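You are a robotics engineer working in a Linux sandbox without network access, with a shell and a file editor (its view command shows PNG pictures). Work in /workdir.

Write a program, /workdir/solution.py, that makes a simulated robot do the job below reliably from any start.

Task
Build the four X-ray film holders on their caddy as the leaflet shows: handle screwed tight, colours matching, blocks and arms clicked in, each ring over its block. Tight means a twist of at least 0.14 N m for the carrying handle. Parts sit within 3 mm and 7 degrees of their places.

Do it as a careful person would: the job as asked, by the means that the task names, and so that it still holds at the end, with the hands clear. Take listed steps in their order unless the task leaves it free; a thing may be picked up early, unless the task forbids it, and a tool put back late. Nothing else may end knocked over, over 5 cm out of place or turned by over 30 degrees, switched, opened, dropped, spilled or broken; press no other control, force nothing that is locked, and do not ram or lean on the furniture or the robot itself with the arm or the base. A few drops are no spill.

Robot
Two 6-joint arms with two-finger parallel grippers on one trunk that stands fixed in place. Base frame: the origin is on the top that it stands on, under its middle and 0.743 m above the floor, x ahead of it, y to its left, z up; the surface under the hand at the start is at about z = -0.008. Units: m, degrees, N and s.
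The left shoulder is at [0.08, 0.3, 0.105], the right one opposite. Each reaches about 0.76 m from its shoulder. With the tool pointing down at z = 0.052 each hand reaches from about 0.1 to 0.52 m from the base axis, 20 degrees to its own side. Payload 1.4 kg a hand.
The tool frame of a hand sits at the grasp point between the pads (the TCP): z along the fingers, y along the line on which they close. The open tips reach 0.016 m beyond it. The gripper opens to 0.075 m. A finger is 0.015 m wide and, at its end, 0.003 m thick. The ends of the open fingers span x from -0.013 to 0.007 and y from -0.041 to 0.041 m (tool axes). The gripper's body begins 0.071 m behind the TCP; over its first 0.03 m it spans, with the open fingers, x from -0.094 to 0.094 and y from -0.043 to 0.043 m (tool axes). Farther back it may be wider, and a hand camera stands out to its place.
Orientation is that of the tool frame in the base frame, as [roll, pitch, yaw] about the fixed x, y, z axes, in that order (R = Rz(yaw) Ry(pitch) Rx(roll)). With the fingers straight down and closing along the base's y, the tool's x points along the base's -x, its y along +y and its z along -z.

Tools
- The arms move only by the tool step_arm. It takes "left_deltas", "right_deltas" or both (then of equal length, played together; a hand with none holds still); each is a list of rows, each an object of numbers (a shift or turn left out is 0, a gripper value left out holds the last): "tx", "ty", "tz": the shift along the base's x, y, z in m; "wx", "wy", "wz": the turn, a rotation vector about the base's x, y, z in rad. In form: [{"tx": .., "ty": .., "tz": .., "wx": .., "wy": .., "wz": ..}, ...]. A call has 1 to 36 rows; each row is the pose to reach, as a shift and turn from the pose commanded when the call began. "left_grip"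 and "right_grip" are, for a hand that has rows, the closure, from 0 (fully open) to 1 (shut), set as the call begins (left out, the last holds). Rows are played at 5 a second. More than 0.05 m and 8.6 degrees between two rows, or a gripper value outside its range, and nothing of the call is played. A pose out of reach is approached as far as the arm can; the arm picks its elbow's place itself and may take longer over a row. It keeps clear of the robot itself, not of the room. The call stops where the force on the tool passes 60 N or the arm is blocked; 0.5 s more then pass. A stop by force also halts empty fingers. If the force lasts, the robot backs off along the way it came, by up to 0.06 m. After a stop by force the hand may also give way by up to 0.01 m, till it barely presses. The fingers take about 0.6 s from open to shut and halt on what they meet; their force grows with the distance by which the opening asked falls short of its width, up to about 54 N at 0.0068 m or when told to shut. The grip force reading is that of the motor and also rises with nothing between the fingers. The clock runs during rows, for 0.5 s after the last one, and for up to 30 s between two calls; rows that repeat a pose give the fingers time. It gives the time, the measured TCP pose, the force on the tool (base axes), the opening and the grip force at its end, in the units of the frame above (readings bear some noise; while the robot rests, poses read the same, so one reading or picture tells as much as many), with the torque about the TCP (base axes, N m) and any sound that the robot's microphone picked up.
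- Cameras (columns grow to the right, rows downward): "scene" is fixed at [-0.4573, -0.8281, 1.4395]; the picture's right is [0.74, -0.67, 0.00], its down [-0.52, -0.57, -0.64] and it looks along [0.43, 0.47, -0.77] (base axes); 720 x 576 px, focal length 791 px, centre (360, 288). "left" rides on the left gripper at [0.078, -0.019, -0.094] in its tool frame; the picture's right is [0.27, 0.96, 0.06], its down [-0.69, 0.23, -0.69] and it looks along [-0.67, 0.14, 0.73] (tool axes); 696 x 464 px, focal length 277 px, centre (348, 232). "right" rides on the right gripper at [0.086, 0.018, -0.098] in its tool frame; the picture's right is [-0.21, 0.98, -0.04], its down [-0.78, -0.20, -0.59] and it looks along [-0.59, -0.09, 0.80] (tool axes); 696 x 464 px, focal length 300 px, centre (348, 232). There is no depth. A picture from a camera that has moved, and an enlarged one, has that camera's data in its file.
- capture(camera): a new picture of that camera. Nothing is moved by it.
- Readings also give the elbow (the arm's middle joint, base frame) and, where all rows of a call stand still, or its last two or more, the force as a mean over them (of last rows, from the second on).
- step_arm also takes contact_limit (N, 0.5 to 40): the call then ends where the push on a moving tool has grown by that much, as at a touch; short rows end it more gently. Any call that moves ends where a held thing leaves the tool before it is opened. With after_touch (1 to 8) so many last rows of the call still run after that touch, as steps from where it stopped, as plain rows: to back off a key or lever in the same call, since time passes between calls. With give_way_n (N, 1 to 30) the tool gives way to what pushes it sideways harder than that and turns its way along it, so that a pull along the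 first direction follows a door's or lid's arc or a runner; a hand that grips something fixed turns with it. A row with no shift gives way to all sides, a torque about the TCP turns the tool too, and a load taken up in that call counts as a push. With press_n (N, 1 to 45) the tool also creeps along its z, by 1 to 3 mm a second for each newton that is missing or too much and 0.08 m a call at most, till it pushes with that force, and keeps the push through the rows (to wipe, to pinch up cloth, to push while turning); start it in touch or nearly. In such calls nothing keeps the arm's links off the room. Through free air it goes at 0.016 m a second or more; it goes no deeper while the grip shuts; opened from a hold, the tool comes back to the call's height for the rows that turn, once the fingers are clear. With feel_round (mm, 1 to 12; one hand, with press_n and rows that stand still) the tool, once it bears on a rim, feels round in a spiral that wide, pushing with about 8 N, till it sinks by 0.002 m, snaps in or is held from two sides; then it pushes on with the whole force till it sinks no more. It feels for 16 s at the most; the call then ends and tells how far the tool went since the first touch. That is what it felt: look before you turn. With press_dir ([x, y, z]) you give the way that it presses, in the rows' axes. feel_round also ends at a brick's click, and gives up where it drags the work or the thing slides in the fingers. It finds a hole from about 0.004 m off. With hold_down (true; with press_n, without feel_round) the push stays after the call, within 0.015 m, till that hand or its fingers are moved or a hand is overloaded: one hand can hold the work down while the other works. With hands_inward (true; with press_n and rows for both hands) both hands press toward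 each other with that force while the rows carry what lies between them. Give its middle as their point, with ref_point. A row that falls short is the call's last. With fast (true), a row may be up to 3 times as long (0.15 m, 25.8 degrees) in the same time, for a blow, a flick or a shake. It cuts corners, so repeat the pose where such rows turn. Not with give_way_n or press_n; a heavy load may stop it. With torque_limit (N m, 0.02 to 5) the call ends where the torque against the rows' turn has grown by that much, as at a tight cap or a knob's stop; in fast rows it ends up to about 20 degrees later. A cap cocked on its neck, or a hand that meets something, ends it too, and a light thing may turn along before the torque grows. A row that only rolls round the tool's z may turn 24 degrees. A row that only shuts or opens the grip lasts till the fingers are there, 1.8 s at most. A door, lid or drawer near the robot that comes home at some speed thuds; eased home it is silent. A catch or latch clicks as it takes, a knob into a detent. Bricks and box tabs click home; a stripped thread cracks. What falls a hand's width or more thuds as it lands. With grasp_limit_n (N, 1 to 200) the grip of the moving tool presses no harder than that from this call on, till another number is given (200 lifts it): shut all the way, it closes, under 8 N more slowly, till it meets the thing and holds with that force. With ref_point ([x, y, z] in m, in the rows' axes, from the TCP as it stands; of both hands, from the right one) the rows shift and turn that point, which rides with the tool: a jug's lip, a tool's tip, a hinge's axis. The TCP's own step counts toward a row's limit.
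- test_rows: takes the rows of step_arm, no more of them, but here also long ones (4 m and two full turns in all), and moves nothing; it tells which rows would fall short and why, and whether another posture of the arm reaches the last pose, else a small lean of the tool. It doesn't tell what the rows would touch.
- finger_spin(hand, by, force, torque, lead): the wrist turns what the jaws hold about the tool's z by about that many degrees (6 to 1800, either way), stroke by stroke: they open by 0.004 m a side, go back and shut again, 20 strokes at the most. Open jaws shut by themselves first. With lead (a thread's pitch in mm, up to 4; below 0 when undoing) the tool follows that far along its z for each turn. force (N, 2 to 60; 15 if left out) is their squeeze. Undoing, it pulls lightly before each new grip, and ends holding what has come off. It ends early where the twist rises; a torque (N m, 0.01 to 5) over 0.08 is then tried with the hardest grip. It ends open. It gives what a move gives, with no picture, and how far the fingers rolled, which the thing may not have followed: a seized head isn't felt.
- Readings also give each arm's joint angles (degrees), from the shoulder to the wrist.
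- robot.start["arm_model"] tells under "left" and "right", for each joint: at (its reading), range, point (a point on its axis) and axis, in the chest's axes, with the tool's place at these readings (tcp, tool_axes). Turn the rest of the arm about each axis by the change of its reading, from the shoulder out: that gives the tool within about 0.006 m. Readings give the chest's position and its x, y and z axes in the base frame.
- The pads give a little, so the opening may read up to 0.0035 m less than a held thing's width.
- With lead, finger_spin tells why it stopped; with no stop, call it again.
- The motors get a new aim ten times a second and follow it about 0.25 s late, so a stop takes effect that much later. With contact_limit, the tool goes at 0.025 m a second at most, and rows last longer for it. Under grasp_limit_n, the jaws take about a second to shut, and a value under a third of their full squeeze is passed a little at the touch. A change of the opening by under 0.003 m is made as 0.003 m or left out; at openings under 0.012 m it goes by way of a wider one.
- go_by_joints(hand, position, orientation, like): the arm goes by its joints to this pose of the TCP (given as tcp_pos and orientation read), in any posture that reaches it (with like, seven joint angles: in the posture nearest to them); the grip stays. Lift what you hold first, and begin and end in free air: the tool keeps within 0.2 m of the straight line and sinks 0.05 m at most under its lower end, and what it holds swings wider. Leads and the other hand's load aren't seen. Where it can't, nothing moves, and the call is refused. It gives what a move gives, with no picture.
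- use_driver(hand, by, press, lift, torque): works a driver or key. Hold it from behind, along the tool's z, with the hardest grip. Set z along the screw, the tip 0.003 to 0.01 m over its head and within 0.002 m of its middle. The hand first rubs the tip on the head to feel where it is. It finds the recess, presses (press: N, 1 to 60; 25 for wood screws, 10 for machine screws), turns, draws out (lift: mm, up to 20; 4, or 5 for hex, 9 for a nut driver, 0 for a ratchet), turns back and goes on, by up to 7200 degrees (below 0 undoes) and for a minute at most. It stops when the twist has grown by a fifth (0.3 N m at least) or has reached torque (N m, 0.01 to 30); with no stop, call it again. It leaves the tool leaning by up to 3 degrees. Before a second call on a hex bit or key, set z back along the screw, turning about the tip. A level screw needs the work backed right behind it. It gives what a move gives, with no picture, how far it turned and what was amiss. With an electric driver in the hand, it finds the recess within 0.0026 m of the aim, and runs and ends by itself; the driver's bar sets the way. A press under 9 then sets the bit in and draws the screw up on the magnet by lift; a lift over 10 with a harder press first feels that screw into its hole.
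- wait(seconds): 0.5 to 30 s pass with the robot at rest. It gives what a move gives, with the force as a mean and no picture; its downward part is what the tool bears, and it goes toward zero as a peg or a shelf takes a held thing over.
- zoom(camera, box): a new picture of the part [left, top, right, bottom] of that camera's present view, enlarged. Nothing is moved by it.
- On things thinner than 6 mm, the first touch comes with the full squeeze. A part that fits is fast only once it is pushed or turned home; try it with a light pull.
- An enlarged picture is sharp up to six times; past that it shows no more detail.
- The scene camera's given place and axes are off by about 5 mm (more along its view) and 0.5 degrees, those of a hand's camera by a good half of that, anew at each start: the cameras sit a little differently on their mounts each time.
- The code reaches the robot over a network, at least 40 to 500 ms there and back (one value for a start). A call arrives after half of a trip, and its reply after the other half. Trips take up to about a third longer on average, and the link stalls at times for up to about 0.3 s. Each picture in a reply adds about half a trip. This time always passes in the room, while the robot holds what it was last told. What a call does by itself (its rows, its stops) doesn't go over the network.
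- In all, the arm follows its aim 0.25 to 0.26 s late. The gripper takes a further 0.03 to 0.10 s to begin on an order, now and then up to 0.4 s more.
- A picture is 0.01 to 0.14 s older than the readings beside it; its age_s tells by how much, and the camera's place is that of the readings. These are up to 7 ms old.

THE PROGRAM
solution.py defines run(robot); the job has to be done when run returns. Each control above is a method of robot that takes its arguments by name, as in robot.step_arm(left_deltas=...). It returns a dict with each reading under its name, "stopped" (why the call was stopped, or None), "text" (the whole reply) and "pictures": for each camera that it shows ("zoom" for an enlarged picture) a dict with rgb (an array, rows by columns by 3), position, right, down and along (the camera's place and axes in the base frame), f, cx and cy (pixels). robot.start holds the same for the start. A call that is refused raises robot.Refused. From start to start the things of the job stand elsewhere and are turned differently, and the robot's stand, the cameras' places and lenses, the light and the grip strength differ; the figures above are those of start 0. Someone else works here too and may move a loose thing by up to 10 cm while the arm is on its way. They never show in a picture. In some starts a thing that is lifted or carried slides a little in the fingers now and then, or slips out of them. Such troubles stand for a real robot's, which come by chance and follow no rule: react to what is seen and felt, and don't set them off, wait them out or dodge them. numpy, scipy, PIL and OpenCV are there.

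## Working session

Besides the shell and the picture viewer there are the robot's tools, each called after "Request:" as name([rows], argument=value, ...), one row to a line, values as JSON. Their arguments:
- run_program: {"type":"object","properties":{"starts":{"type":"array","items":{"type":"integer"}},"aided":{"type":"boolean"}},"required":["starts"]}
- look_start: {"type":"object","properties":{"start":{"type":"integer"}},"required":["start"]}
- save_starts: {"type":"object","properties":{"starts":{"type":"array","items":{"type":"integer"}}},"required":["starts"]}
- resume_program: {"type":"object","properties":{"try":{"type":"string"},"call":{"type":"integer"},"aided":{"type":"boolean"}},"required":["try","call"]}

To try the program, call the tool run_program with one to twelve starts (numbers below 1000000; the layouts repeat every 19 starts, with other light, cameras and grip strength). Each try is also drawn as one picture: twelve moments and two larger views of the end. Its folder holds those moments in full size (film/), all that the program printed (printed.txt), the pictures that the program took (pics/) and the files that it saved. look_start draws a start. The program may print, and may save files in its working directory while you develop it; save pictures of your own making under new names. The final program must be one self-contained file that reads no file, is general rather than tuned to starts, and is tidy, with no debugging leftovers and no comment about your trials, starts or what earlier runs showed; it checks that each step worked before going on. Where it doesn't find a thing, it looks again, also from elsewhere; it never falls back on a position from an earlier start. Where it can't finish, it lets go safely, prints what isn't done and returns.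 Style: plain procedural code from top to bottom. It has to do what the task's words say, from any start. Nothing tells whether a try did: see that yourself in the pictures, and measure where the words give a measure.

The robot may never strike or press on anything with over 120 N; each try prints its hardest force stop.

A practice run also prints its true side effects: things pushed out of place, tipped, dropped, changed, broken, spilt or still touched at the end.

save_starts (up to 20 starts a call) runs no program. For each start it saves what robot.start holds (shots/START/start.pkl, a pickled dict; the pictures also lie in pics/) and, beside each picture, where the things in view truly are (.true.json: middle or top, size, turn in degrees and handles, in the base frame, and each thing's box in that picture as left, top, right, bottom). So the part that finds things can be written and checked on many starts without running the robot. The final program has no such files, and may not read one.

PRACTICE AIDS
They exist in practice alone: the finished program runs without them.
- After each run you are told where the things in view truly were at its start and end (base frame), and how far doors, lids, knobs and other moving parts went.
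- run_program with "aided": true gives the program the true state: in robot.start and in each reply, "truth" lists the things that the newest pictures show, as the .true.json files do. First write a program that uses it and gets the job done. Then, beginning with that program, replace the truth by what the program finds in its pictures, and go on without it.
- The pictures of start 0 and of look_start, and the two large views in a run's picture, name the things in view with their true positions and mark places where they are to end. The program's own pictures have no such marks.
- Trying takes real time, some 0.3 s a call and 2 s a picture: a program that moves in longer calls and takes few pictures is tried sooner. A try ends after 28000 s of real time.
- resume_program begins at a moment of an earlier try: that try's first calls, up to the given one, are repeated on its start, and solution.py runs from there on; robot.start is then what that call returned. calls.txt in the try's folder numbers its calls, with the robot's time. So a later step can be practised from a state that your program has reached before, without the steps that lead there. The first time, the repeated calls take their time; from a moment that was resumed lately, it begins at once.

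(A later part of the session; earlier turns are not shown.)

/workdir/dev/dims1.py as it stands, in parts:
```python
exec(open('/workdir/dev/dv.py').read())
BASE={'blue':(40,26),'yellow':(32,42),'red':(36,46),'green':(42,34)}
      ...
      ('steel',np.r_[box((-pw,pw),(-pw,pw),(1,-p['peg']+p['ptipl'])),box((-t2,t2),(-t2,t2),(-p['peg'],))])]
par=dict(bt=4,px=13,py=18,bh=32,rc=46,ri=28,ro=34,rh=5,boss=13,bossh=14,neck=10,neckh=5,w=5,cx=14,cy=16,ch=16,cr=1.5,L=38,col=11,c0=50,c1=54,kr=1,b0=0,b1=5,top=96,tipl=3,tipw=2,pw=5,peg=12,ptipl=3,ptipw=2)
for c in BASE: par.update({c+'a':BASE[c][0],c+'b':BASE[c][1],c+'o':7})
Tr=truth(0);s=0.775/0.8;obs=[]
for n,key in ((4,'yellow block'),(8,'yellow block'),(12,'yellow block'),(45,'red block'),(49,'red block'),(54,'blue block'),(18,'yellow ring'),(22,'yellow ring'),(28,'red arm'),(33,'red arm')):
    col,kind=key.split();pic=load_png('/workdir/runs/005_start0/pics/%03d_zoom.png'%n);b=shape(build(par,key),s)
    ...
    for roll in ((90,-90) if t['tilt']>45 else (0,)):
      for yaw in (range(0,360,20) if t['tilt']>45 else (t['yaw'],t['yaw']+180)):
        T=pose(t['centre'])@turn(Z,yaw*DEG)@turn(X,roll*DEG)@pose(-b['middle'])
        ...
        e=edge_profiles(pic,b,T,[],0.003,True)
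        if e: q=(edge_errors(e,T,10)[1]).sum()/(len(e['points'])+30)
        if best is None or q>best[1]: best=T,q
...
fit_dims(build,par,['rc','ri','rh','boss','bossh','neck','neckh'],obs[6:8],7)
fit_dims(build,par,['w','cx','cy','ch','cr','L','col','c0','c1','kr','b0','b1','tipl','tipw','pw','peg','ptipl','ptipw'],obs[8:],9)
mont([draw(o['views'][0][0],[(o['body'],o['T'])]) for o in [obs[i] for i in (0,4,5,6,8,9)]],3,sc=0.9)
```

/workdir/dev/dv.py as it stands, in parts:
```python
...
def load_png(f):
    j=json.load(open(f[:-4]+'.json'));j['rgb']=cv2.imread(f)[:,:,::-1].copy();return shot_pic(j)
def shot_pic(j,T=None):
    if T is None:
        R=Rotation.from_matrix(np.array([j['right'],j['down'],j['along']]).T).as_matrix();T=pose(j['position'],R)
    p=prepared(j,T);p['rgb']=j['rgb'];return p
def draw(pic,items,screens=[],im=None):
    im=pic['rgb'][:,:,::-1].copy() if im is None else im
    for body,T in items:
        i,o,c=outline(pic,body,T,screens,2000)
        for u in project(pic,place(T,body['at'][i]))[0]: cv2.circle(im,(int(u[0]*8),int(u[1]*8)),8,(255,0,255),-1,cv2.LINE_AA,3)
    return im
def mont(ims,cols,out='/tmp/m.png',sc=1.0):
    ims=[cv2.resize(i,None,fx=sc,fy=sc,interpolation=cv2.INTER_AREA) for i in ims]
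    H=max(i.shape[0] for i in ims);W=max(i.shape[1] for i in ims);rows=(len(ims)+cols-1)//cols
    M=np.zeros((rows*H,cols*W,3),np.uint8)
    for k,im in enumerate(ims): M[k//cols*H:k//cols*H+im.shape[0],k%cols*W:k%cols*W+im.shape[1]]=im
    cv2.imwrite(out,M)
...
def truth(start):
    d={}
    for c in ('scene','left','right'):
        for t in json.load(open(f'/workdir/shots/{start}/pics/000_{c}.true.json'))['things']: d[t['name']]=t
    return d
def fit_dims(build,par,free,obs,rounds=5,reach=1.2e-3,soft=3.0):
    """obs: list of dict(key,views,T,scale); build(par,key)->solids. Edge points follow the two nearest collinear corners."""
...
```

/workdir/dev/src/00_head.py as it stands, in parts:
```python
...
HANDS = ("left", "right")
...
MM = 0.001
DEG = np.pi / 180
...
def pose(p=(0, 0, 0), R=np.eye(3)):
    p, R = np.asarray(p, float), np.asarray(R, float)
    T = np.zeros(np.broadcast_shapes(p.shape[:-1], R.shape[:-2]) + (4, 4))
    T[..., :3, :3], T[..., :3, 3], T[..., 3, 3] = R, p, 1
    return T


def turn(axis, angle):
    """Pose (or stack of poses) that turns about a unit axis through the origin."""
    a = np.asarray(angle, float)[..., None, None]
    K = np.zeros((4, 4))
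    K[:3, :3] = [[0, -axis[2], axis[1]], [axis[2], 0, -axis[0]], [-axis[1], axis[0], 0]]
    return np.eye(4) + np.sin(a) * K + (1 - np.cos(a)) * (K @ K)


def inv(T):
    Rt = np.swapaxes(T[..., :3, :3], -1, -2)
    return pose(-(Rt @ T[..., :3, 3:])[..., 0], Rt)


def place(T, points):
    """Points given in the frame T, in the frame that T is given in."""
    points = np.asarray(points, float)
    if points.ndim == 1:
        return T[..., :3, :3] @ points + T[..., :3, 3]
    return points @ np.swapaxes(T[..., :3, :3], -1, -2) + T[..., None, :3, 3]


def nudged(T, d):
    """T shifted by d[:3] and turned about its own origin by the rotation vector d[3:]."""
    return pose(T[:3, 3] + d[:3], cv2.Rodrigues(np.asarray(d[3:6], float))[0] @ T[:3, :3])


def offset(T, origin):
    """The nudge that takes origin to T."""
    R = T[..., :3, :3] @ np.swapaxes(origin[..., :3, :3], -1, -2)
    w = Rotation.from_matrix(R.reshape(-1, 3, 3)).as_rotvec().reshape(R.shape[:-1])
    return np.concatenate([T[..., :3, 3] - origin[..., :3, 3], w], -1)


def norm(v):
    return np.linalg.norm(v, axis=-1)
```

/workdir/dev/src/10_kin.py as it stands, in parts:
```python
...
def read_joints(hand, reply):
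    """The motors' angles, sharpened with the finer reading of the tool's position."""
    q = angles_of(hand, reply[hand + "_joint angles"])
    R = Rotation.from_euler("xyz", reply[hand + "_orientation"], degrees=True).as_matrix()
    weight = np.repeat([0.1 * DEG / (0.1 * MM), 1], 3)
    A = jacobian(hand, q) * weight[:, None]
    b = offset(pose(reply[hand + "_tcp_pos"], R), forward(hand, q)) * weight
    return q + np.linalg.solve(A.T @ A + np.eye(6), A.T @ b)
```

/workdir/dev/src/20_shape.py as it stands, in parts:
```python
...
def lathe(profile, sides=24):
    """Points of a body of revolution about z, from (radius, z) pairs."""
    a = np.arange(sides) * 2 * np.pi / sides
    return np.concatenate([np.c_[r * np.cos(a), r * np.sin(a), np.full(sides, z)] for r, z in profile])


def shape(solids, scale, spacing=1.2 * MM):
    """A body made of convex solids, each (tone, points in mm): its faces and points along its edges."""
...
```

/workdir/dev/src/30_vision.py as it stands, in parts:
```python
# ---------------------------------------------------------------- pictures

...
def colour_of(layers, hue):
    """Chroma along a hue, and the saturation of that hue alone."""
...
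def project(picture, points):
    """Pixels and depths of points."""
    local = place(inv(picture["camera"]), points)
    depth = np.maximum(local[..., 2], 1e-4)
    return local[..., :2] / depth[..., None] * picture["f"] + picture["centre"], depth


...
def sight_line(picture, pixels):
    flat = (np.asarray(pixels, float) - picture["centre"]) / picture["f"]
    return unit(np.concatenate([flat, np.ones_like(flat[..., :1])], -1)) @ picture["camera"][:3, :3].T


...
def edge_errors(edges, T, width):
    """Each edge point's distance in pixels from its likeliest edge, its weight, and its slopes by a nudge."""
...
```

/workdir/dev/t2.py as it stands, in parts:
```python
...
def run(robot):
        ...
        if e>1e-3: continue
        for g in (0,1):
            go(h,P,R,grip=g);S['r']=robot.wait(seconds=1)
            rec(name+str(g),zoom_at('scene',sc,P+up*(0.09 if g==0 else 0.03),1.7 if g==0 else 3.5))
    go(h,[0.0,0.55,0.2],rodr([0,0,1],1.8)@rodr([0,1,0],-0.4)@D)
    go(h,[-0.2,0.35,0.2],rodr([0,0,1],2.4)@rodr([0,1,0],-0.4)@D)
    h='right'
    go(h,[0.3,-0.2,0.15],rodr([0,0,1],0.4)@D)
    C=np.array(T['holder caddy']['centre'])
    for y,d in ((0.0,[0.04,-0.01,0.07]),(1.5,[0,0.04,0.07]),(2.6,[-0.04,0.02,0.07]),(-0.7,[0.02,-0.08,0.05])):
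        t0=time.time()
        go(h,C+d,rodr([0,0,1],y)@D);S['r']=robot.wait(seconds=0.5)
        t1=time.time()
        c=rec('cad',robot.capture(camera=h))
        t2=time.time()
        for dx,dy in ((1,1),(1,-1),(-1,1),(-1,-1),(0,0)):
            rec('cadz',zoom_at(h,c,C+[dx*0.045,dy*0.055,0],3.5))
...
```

View /tmp/m.png

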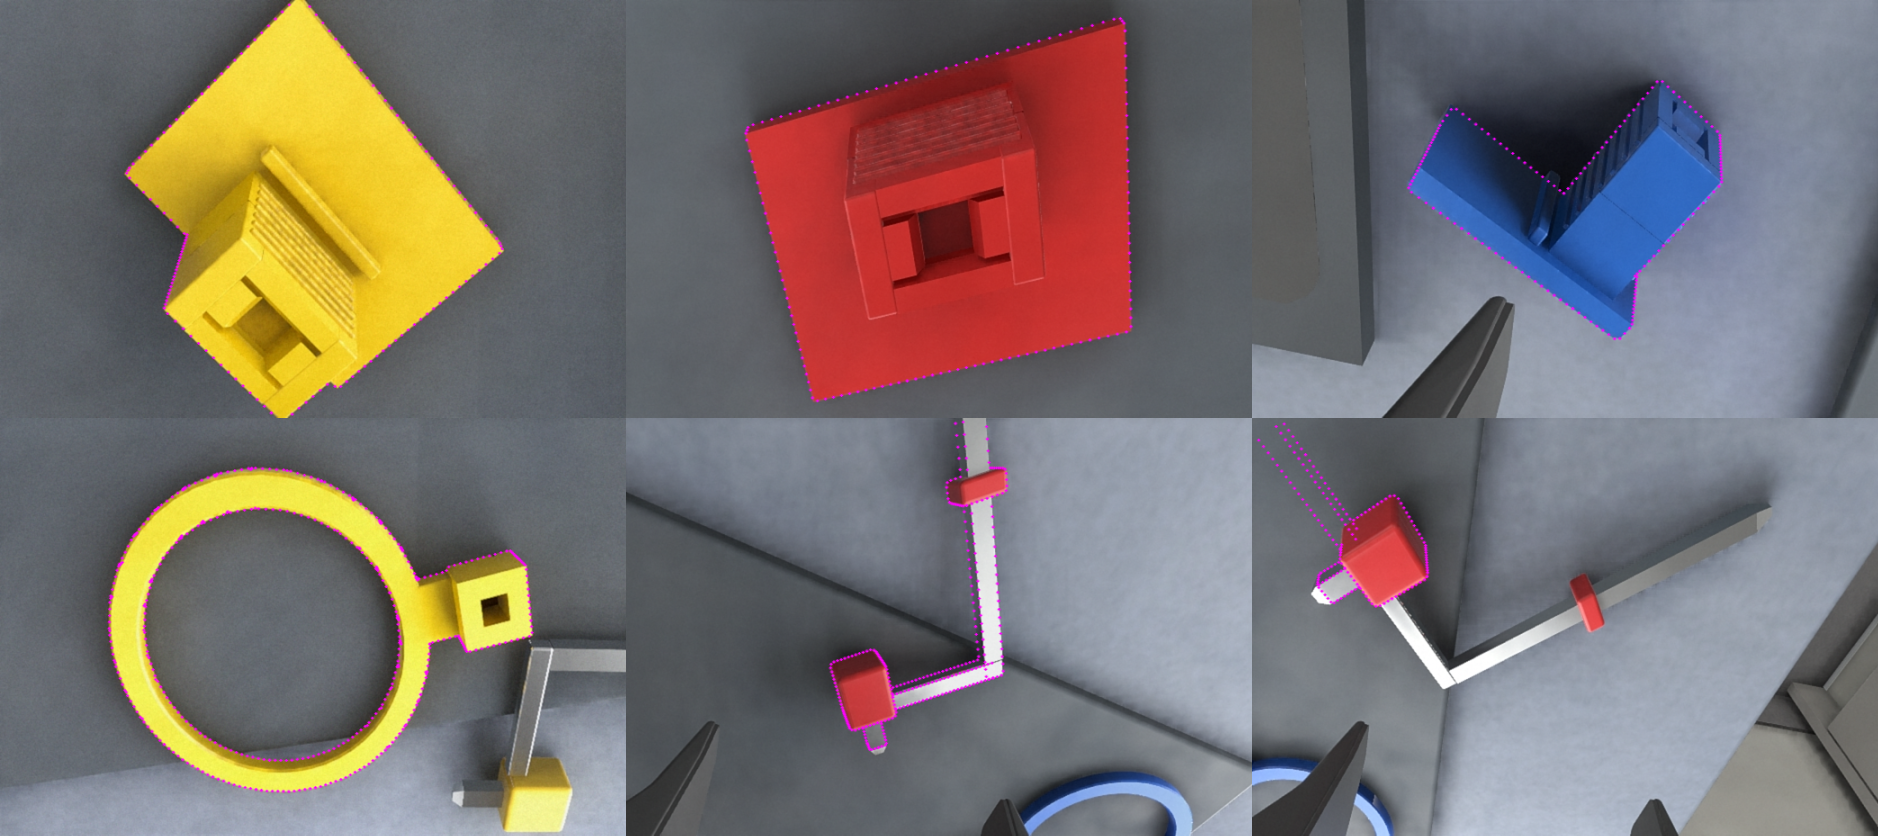

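```bash
cd /workdir/dev; sed -i 's/c0=50,c1=54/c0=45,c1=50/; s/range(0,360,20)/range(0,360,10)/; s/tipl=3,tipw=2,pw=5,peg=12,ptipl=3,ptipw=2)/tipl=3,tipw=2.5,pw=5,peg=13,ptipl=3,ptipw=2.5);par["top"]=95/' dims1.py
python3 - <<'EOF'
s=open('/workdir/dev/dims1.py').read()
s=s.replace("if e: q=(edge_errors(e,T,10)[1]).sum()/(len(e['points'])+30)","if e: q=(edge_errors(e,T,10)[1]).sum()/(len(e['points'])+300)")
s=s.replace("'cr','L','col'","'cr','top','col'").replace("(33,'red arm'))","(33,'red arm'))")
s=s[:s.index("mont(")]+"mont([draw(o['views'][0][0],[(o['body'],o['T'])]) for o in [obs[i] for i in (9,)]],1,sc=1.5)\n"
open('/workdir/dev/dims1.py','w').write(s)
EOF
python3 dims1.py | tail -2
cat > dims2.py <<'EOF'
exec(open('/workdir/dev/dv.py').read())
BASE={'blue':(40,26),'yellow':(32,42),'red':(36,46),'green':(42,34)}
Q={'blue':(1,1),'yellow':(1,-1),'red':(-1,1),'green':(-1,-1)}
def build(p,key):
    if key=='caddy':
        R=p['cr'];a=np.arange(int(p['n'])+1)*np.pi/2/int(p['n'])
        out=[(sx*(p['cx']-R+R*np.cos(t)),sy*(p['cy']-R+R*np.sin(t)),z) for sx in(1,-1) for sy in (1,-1) for t in a for z in (0,-p['ct'])]
        s=[('white',out),('steel',lathe([(p['sr'],0),(p['sr'],p['sh']-p['sc']),(p['sr2'],p['sh'])],12))]
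        for c,(sx,sy) in Q.items():
            hx,hy=BASE[c][1]/2+p['gap'],BASE[c][0]/2+p['gap'];o=np.array([sx*p['qx'],sy*p['qy'],0])
            prof=[(0,0),(p['wt'],0),(p['wt'],p['wh']),(p['wc'],p['wh']),(0,p['wl'])]
            for k in (1,-1):
                s.append((c,o+[(e*(hx+p['wt']),k*(hy+u),z) for u,z in prof for e in (1,-1)]))
                s.append((c,o+[(k*(hx+u),e*hy,z) for u,z in prof for e in (1,-1)]))
        return s
    if key=='stand': return [('white',box((-p['sa'],p['sb']),(-p['sw'],p['sw']),(-15,0))),('steel',box((-p['hw'],p['hw']),(-p['hw'],p['hw']),(-0.01,0.01)))]
    return [('steel',lathe([(p['fr'],0),(p['fr'],p['f0']),(p['fr2'],p['f1'])])),('steel',lathe([(p['r'],p['f1']-1),(p['r'],p['k0']+1)])),('dark',lathe([(p['kr2'],p['k0']),(p['kr'],p['k0']+p['kc']),(p['kr'],132-p['kc']),(p['kr2'],132)]))]
par=dict(cr=20,n=3,cx=90,cy=105,ct=16,sr=3,sh=10,sc=1,sr2=2,gap=0.3,qx=45,qy=56,wt=2.5,wh=5,wc=1.2,wl=3,sa=12,sb=46,sw=11,hw=3,fr=11,f0=3,fr2=6,f1=12,r=5,k0=112,kr=14,kr2=11,kc=3)
L=pickle.load(open('/workdir/runs/007_start14/log.pkl','rb'));Tr=truth(14);s=.764/.8;t=Tr['holder caddy']
C=pose(t['centre'][:2]+[t['foot_top_z'][0]+.016*s])@turn(Z,(t['yaw']+90)*DEG)
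b=shape(build(par,'caddy'),s);obs=[]
def blob(pic,col,near):
    m=colour_of(pic['layers'],HUES[col])[1]>0.35
    n,l,st,ce=cv2.connectedComponentsWithStats(m.astype(np.uint8));k=[i for i in range(1,n) if st[i,4]>100]
    i=min(k,key=lambda i:norm(ce[i]-near));return st[i,:2]+st[i,2:4]/2
def snap(pic,T,col,loc):
    u=project(pic,place(T,loc))[0];Cm=pic['camera'];return nudged(Cm,np.r_[0,0,0,np.cross(sight_line(pic,u),sight_line(pic,blob(pic,col,u)))])@inv(Cm)@T
for i in (4,16,22):
    pics=[shot_pic(e['pic']) for e in L[i:i+6]]
    T=snap(pics[0],C,'green',np.array([-.045,-.056,0])*s)
    for k in range(2): T,q,_=fit([(pics[0],[])],b,T,0.015,[.03]*3+[.2]*3)
    obs.append(dict(key='caddy',views=[(p,[]) for p in pics],T=T,scale=s))
T0=truth(0);t=T0['holder caddy'];s0=.775/.8;pic=load_png('/workdir/runs/002_start0/pics/004_zoom.png')
C0=pose(t['centre'][:2]+[t['foot_top_z'][0]+.016*s0])@turn(Z,(t['yaw']+90)*DEG)
T=fit([(pic,[])],b,snap(pic,C0,'green',np.array([-.045,-.056,0])*s0),.01,[.03]*3+[.2]*3)[0]
obs.append(dict(key='caddy',views=[(pic,[])],T=T,scale=s0))
fit_dims(build,par,['cr','cx','ct','sr','sh','gap','qx','qy','wt','wh','wc','wl'],obs,7)
print([offset(o['T'],C if o['scale']==s else C0)*np.repeat([1000,57.3],3) for o in obs])
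ims=[draw(obs[1]['views'][0][0],[(obs[1]['body'],obs[1]['T'])]),draw(obs[2]['views'][4][0],[(obs[2]['body'],obs[2]['T'])]),draw(pic,[(obs[3]['body'],obs[3]['T'])])]
Cf=obs[3]['T'];o2=[]
for n,us in ((5,[(482,274)]),(6,[(212,155),(303,80)])):
    pic=load_png('/workdir/runs/002_start0/pics/%03d_zoom.png'%n);pic['camera']=inv(Cf)@pic['camera']
    for u in us:
        d=sight_line(pic,u);e=pic['camera'][:3,3];P=e+d*((15-par['ct'])*s0*MM-e[2])/d[2];print('stand',P/s0*1000)
        T=pose(P)@turn(Z,np.sign(P[1])*np.pi/2)
        o2.append(dict(key='stand',views=[(pic,[])],T=T,prior=T,doubt=[.01,.01,1e-5,1e-4,1e-4,.1],scale=s0))
    if n==5:
        P=place(inv(C0),T0['carrying handle']['centre']);P[2]=-par['ct']*s0*MM;T=pose(P);print('handle',P/s0*1000)
        oh=dict(key='handle',views=[(pic,[])],T=T,prior=T,doubt=[.01,.01,1e-5,1e-4,1e-4,1e-4],scale=s0)
        for u,z in (((592,325),0),((457,58),0)):
            d=sight_line(pic,u);print('pin/corner',(e+d*((z-par['ct'])*s0*MM-e[2])/d[2])/s0*1000)
fit_dims(build,par,['sa','sb','sw','hw'],o2,7,reach=2e-3)
pic=shot_pic(L[2]['pic']);d=sight_line(pic,(504,341));e=pic['camera'][:3,3];P=np.array(Tr['carrying handle']['centre'][:2]+[.003]);T=pose(e+d*norm(P-e))
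oh2=dict(key='handle',views=[(pic,[]),(shot_pic(L[3]['pic']),[])],T=T,prior=T,doubt=[.001,.001,.003,1e-2,1e-2,1e-4],scale=s)
fit_dims(build,par,['fr','f0','fr2','f1','r','k0','kr','kr2','kc'],[oh,oh2],7,reach=2e-3)
ims+=[draw(oh['views'][0][0],[(o['body'],o['T']) for o in (oh,o2[0])]),draw(pic,[(oh2['body'],oh2['T'])]),draw(oh2['views'][1][0],[(oh2['body'],oh2['T'])])]
mont(ims,3,'/tmp/m2.png',0.9)
EOF
time python3 dims2.py
```

```text
w=5.09(0.02) cx=13.98(0.11) cy=15.85(0.24) ch=15.93(0.14) cr=1.50(0.22) top=95.21(0.31) col=10.98(0.07) c0=45.10(0.14) c1=50.01(0.14) kr=1.07(0.10) b0=0.10(0.11) b1=4.64(0.11) tipl=4.30(0.45) tipw=2.28(0.41) pw=5.07(0.07) peg=13.24(0.24) ptipl=2.46(0.29) ptipw=2.43(0.46)
rms [0.29 0.28] q [0.94 0.93]
cr=19.66(0.10) cx=89.52(0.03) ct=13.04(0.23) sr=2.61(0.02) sh=11.28(0.19) gap=0.62(0.01) qx=47.18(0.02) qy=55.68(0.02) wt=2.97(0.01) wh=4.73(0.04) wc=1.76(0.06) wl=1.09(0.09)
rms [0.69 0.55 0.57 0.31] q [0.2  0.93 0.91 0.97]
[array([  5.58, -27.76,  -2.56,  -2.93,  -2.03,  -2.15]), array([-2.03, 12.17,  5.48,  1.75, -2.11,  0.04]), array([ 1.36, 10.82,  3.07,  1.86, -2.64, -0.23]), array([-2.6 , 21.52, -1.22,  0.01, -0.36,  0.12])]
stand [ 30.19 213.04   1.96]
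handle [ 37.79 154.2  -13.04]
pin/corner [ 58.19 151.   -13.04]
pin/corner [146.57 372.22 -13.04]
stand [  44.36 -283.86    1.96]
stand [ 109.18 -284.03    1.96]
sa=14.06(0.11) sb=46.66(0.13) sw=12.03(0.04) hw=2.91(0.06)
rms [0.23 0.21 0.25] q [0.86 0.9  0.84]
fr=11.38(0.15) f0=3.47(0.55) fr2=7.52(0.78) f1=9.40(0.90) r=4.57(0.04) k0=113.81(0.50) kr=13.23(0.09) kr2=11.72(0.29) kc=1.88(0.34)
rms [0.57 0.49] q [0.97 0.95]
real	0m5.927s
user	0m6.049s
sys	0m0.192s
```

View /tmp/m2.png

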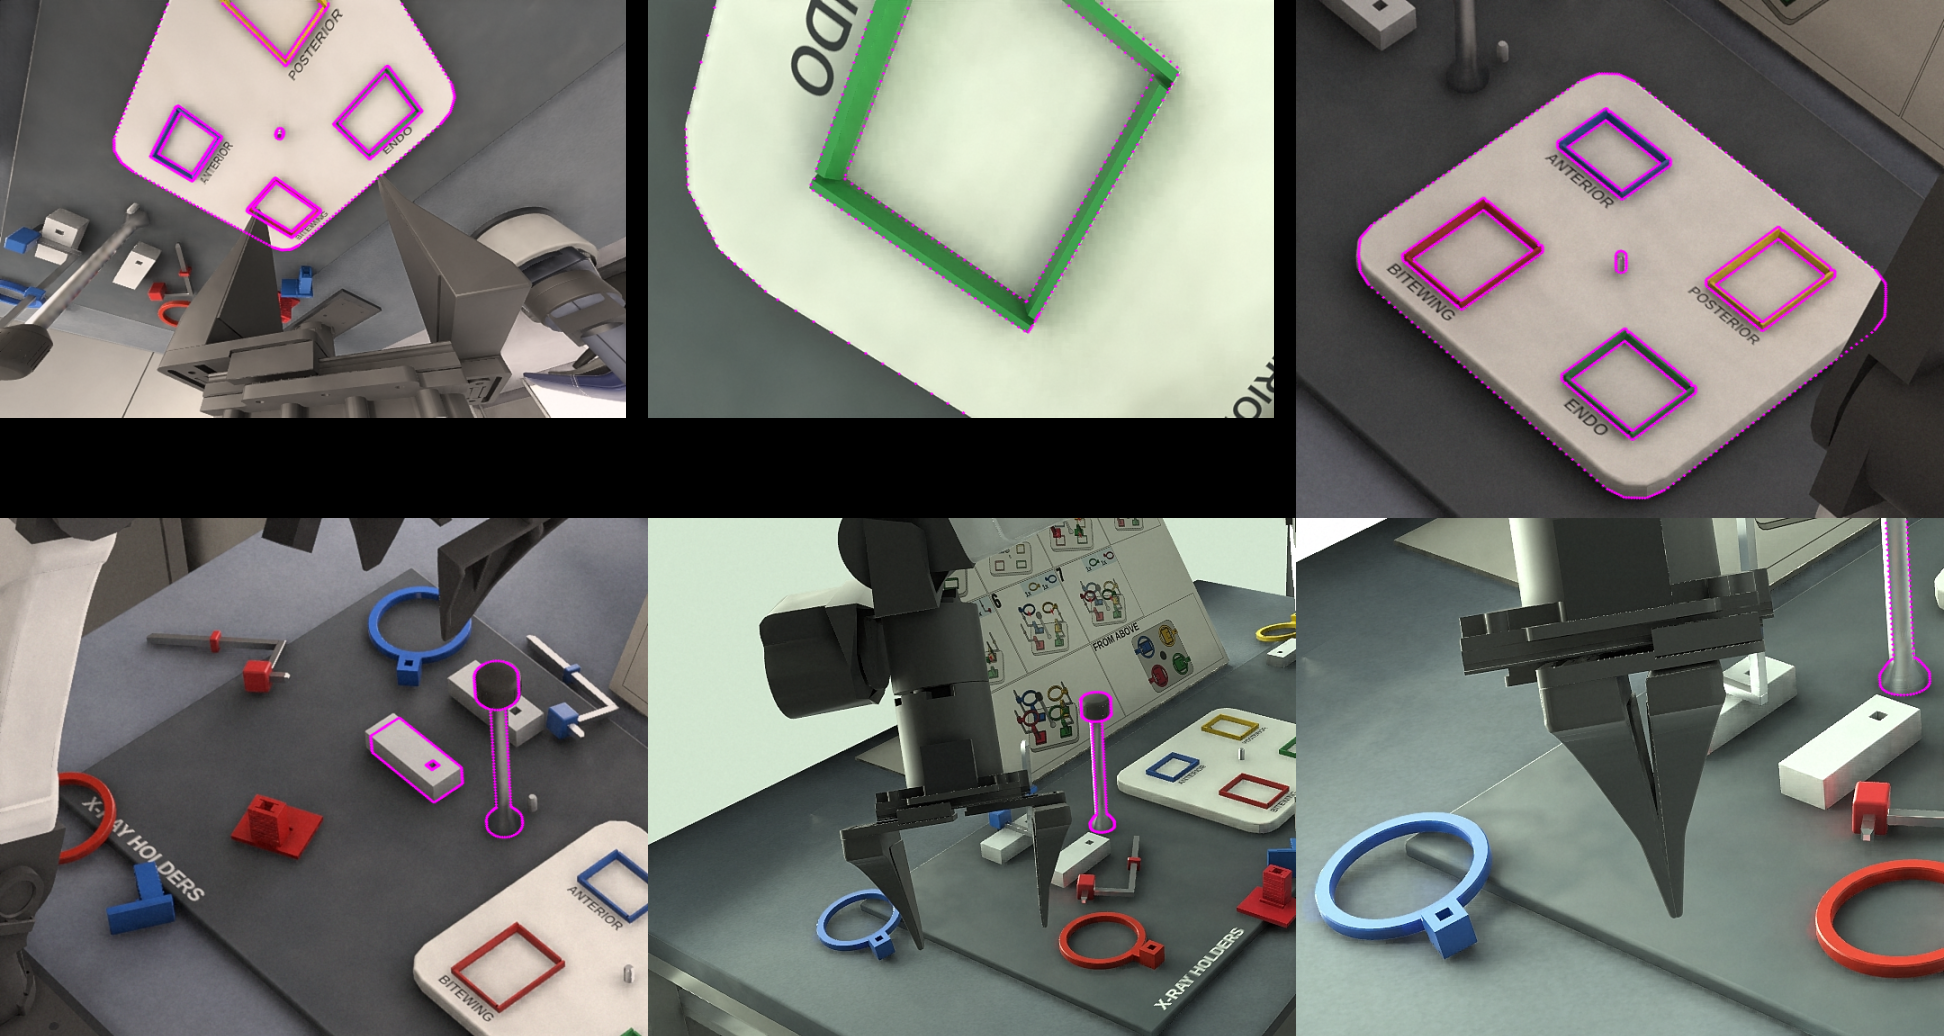

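```bash
cd /workdir/dev
cat > dims3.py <<'EOF'
exec(open('/workdir/dev/dv.py').read())
def build(p,key):
    s=[]
    for k in (1,-1):
        lv=[box((p['b%d'%i],p['f%d'%i]),(k*(key/2+p['i%d'%i]),k*(key/2+p['o%d'%i])),(p['z%d'%i],)) for i in range(4)]
        s+=[('dark',np.r_[lv[i],lv[i+1]]) for i in range(3)]
    s.append(('unseen',box((-95,12),(-70,70),(-90,-47))))
    return s
par={}
for i,row in enumerate([(8,-5,5,0,1.8),(-18,-27,5,0,5.5),(-40,-50,5,2,17),(-52,-65,5,3,23)]):
    par.update({k+str(i):v for k,v in zip('zbfio',row)})
obs=[];own=[]
b=shape(build(par,75),1)
for f in sorted(glob.glob('/workdir/shots/*/start.pkl')):
    s=pickle.load(open(f,'rb'))
    for h in HANDS:
        pic=shot_pic(s['pictures'][h]);Tt=pose(s[h+'_tcp_pos'],Rotation.from_euler('xyz',s[h+'_orientation'],degrees=True).as_matrix())
        pic['camera']=inv(Tt)@pic['camera'];d=[.003]*3+[.003]*3
        T=fit([(pic,[])],b,pose(),.007,d)[0]
        own.append(dict(key=75,views=[(pic,[])],T=T,prior=pose(),doubt=d,scale=1))
L=pickle.load(open('/workdir/runs/007_start14/log.pkl','rb'))[:4]+pickle.load(open('/workdir/runs/006_start14/log.pkl','rb'))
for e,u in zip(L,[(379,481),(418,446),(372,468),(422,444),(315,483),(313,484)]):
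    pic=shot_pic(e['pic']);s=e['r'];h='left';Tt=pose(s[h+'_tcp_pos'],Rotation.from_euler('xyz',s[h+'_orientation'],degrees=True).as_matrix())
    tip=place(Tt,[0,0,.008]);eye=pic['camera'][:3,3];Tt[:3,3]+=eye+sight_line(pic,u)*norm(tip-eye)-tip
    print(s['left_opening'],end=' ')
    obs.append(dict(key=75 if e['tag'][-1]=='0' else 0,views=[(pic,[])],T=Tt,prior=Tt,doubt=[.005]*3+[.04]*3,scale=1))
fit_dims(build,par,[k for k in par if k not in ('z2','z3')],obs+own,8,reach=1.5e-3,soft=1)
d=np.array([offset(o['T'],pose()) for o in own])*np.repeat([1000,57.3],3);print(d.mean(0),d.std(0))
mont([draw(o['views'][0][0],[(o['body'],o['T'])]) for o in [obs[1],obs[3],own[0],own[3]]],2)
EOF
time python3 dims3.py
```

```text
0.075 0.0 0.075 0.0 0.075 0.0 z0=10.24(0.25) b0=-4.39(0.34) f0=7.70(0.31) i0=-0.84(0.07) o0=1.73(0.07) z1=-15.69(0.22) b1=-25.78(0.34) f1=7.51(0.30) i1=-0.42(0.06) o1=6.59(0.07) b2=-47.44(0.46) f2=7.00(0.31) i2=1.32(0.05) o2=17.26(0.12) b3=-64.89(0.76) f3=7.06(0.41) i3=2.06(0.57) o3=22.58(0.30)
rms [0.42 0.54 0.42 0.36 0.54 0.51 0.46 0.32 0.19 0.31 0.33 0.2  0.24 0.25 0.19 0.29 0.24 0.26 0.25 0.27 0.29 0.2  0.26 0.39 0.27 0.27 0.24 0.29 0.41 0.43 0.24 0.28 0.38 0.22 0.27 0.24 0.48 0.21 0.3
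 0.25 0.22 0.33] q [0.86 0.87 0.96 0.97 0.9  0.9  0.99 1.   1.   0.97 1.   1.   0.99 0.99 1.   0.99 1.   1.   1.   1.   1.   1.   1.   1.   0.99 0.98 1.   0.98 1.   0.48 0.99 0.98 0.64 0.99 1.   1.   0.55 1.   0.99
 0.96 1.   0.99]
[ 0.08 -0.33  1.64  0.01  0.   -0.01] [2.01 1.52 2.79 0.04 0.01 0.02]
real	0m4.865s
user	0m4.699s
sys	0m0.363s
```

View /tmp/m.png

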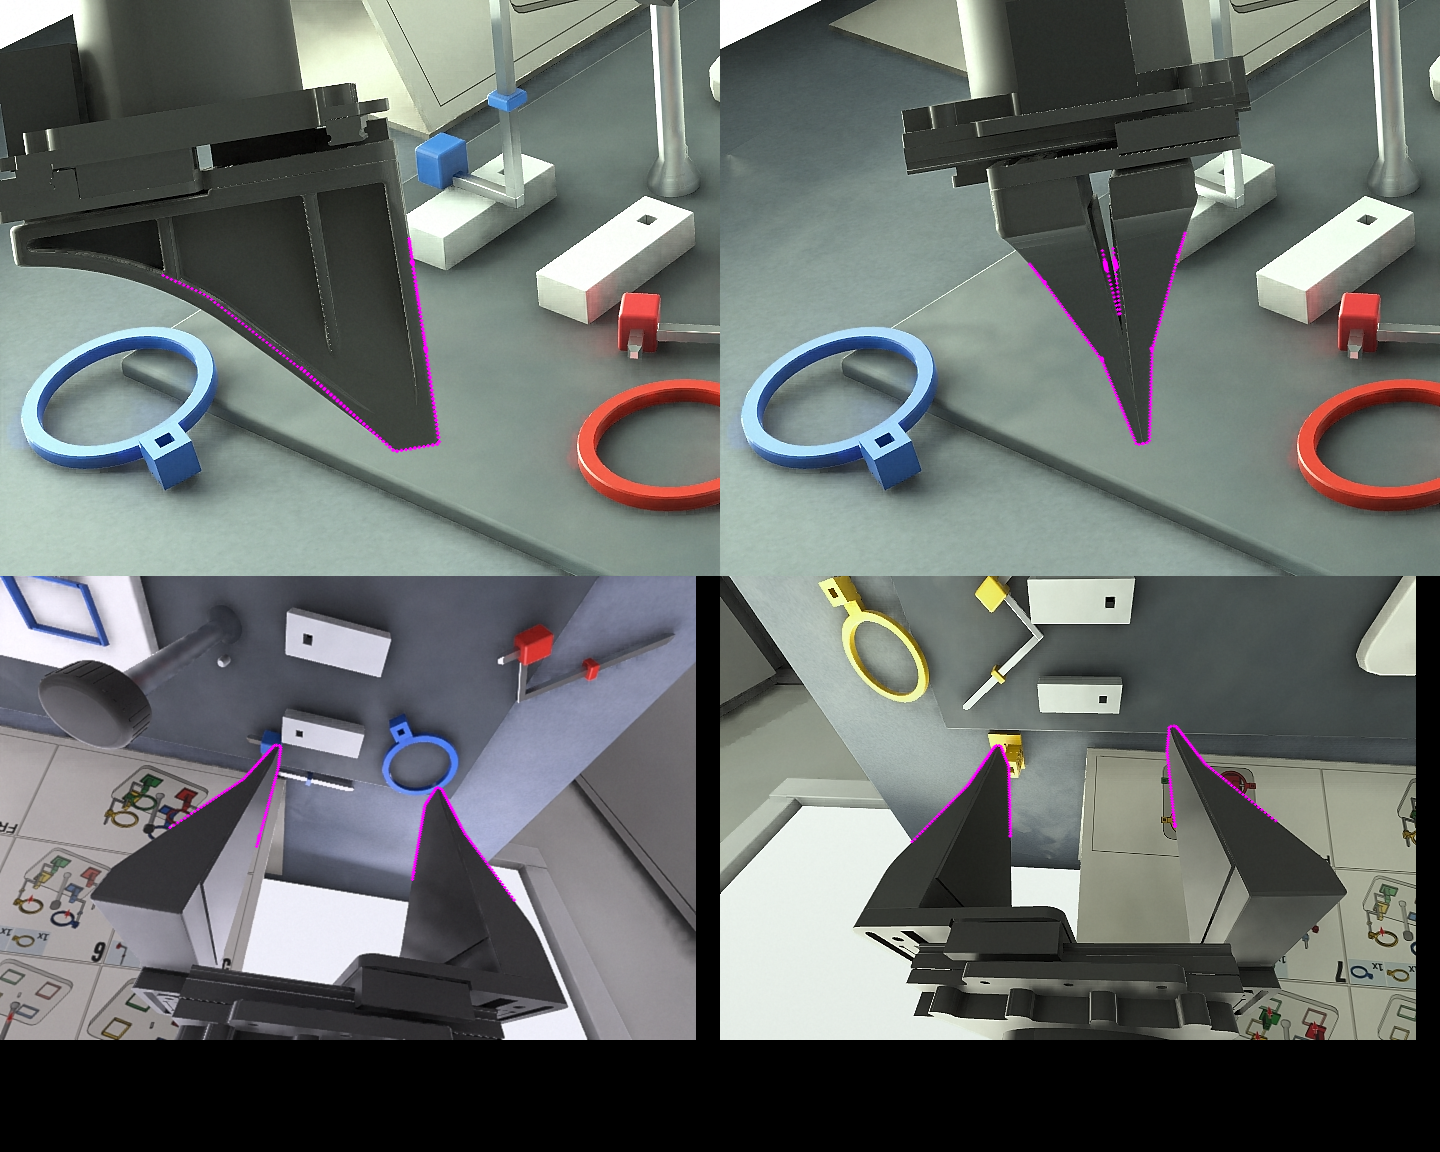

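```bash
cd /workdir/dev; python3 - <<'EOF'
s=open('dims3.py').read()
s=s.replace("[(8,-5,5,0,1.8),(-18,-27,5,0,5.5),(-40,-50,5,2,17),(-52,-65,5,3,23)]","[(12.2,-4.4,7.5,-.8,1.8),(-13.7,-25.8,7.5,-.4,6.6),(-38,-47.4,7,1.3,17.3),(-50,-65,7,2,22.6)]")
s=s.replace("T=fit([(pic,[])],b,pose(),.007,d)[0]","T=max((fit([(pic,[])],b,pose(o),.005,d,pose()) for o in ((0,0,0),(.003,0,.003),(-.003,0,-.003),(0,.004,0),(0,-.004,0))),key=lambda r:r[1])[0]")
s=s[:s.index('mont(')]+"print(np.median(d[::2],0),np.median(d[1::2],0),d.min(0),d.max(0))"
open('dims3.py','w').write(s)
EOF
python3 dims3.py | grep -v '^rms\|^ 0'
cat > /tmp/l.py <<'EOF'
exec(open('/workdir/dev/dv.py').read())
from scipy.optimize import least_squares
pic=load_png('/workdir/runs/002_start0/pics/001_zoom.png')
pic['camera'][:3,3]-=[-.0026,.0215,.001]
px=np.array([(181,29),(640,314),(35,385)])
def f(x):
    T=pose([x[0],x[1],-.008])@turn(Z,2*DEG)@turn(Y,x[2])
    return (project(pic,place(T,[(0,.21,x[3]),(0,-.21,x[3]),(0,.21,0.003)]))[0]-px).ravel()
r=least_squares(f,[.51,.036,.4,.29]);print(r.x*[1000,1000,57.3,1000],r.fun)
pic=load_png('/workdir/shots/0/pics/000_scene.png');pic['camera'][:3,3]-=[-.0026,.0215,.001]
for n,u,z in (('plate',(313,441),.01),('plate',(390,512),.01),('plate',(420,487),.01),('mastL',(226,384),0.02),('mastR',(275,380),.02),('table',(385,571),-.008),('table',(628,331),-.008),('table',(338,128),-.008)):
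    d=sight_line(pic,u);e=pic['camera'][:3,3];print(n,(e+d*(z-e[2])/d[2])*1000)
EOF
python3 /tmp/l.py
```

```text
0.075 0.0 0.075 0.0 0.075 0.0 z0=10.31(0.28) b0=-3.87(0.33) f0=7.91(0.31) i0=-1.11(0.07) o0=1.57(0.07) z1=-15.01(0.25) b1=-26.11(0.34) f1=7.94(0.30) i1=-0.47(0.07) o1=6.01(0.07) b2=-43.00(0.44) f2=7.67(0.31) i2=0.86(0.09) o2=15.80(0.14) b3=-59.60(0.76) f3=7.72(0.38) i3=1.64(0.47) o3=20.87(0.27)
[ 0.44 -0.48  0.93  0.01 -0.   -0.01] [2.3  1.73 3.01 0.04 0.01 0.02]
[ 0.66 -0.82  1.4   0.02 -0.   -0.01] [ 0.73  0.37  0.57  0.01  0.   -0.01] [-3.87 -4.17 -6.31 -0.09 -0.04 -0.06] [6.48 3.65 7.8  0.09 0.03 0.04]
[508.48  32.41  30.19 306.3 ] [ 1.44  0.94 -1.9  -1.33  0.72  1.05]
plate [   2.13 -204.87   10.  ]
plate [  13.41 -418.86   10.  ]
plate [  91.79 -420.92   10.  ]
mastL [-50.68  17.82  20.  ]
mastR [ 32.45 -43.89  20.  ]
table [ -65.89 -489.73   -8.  ]
table [ 719.1  -462.65   -8.  ]
table [705.01 523.06  -8.  ]
```

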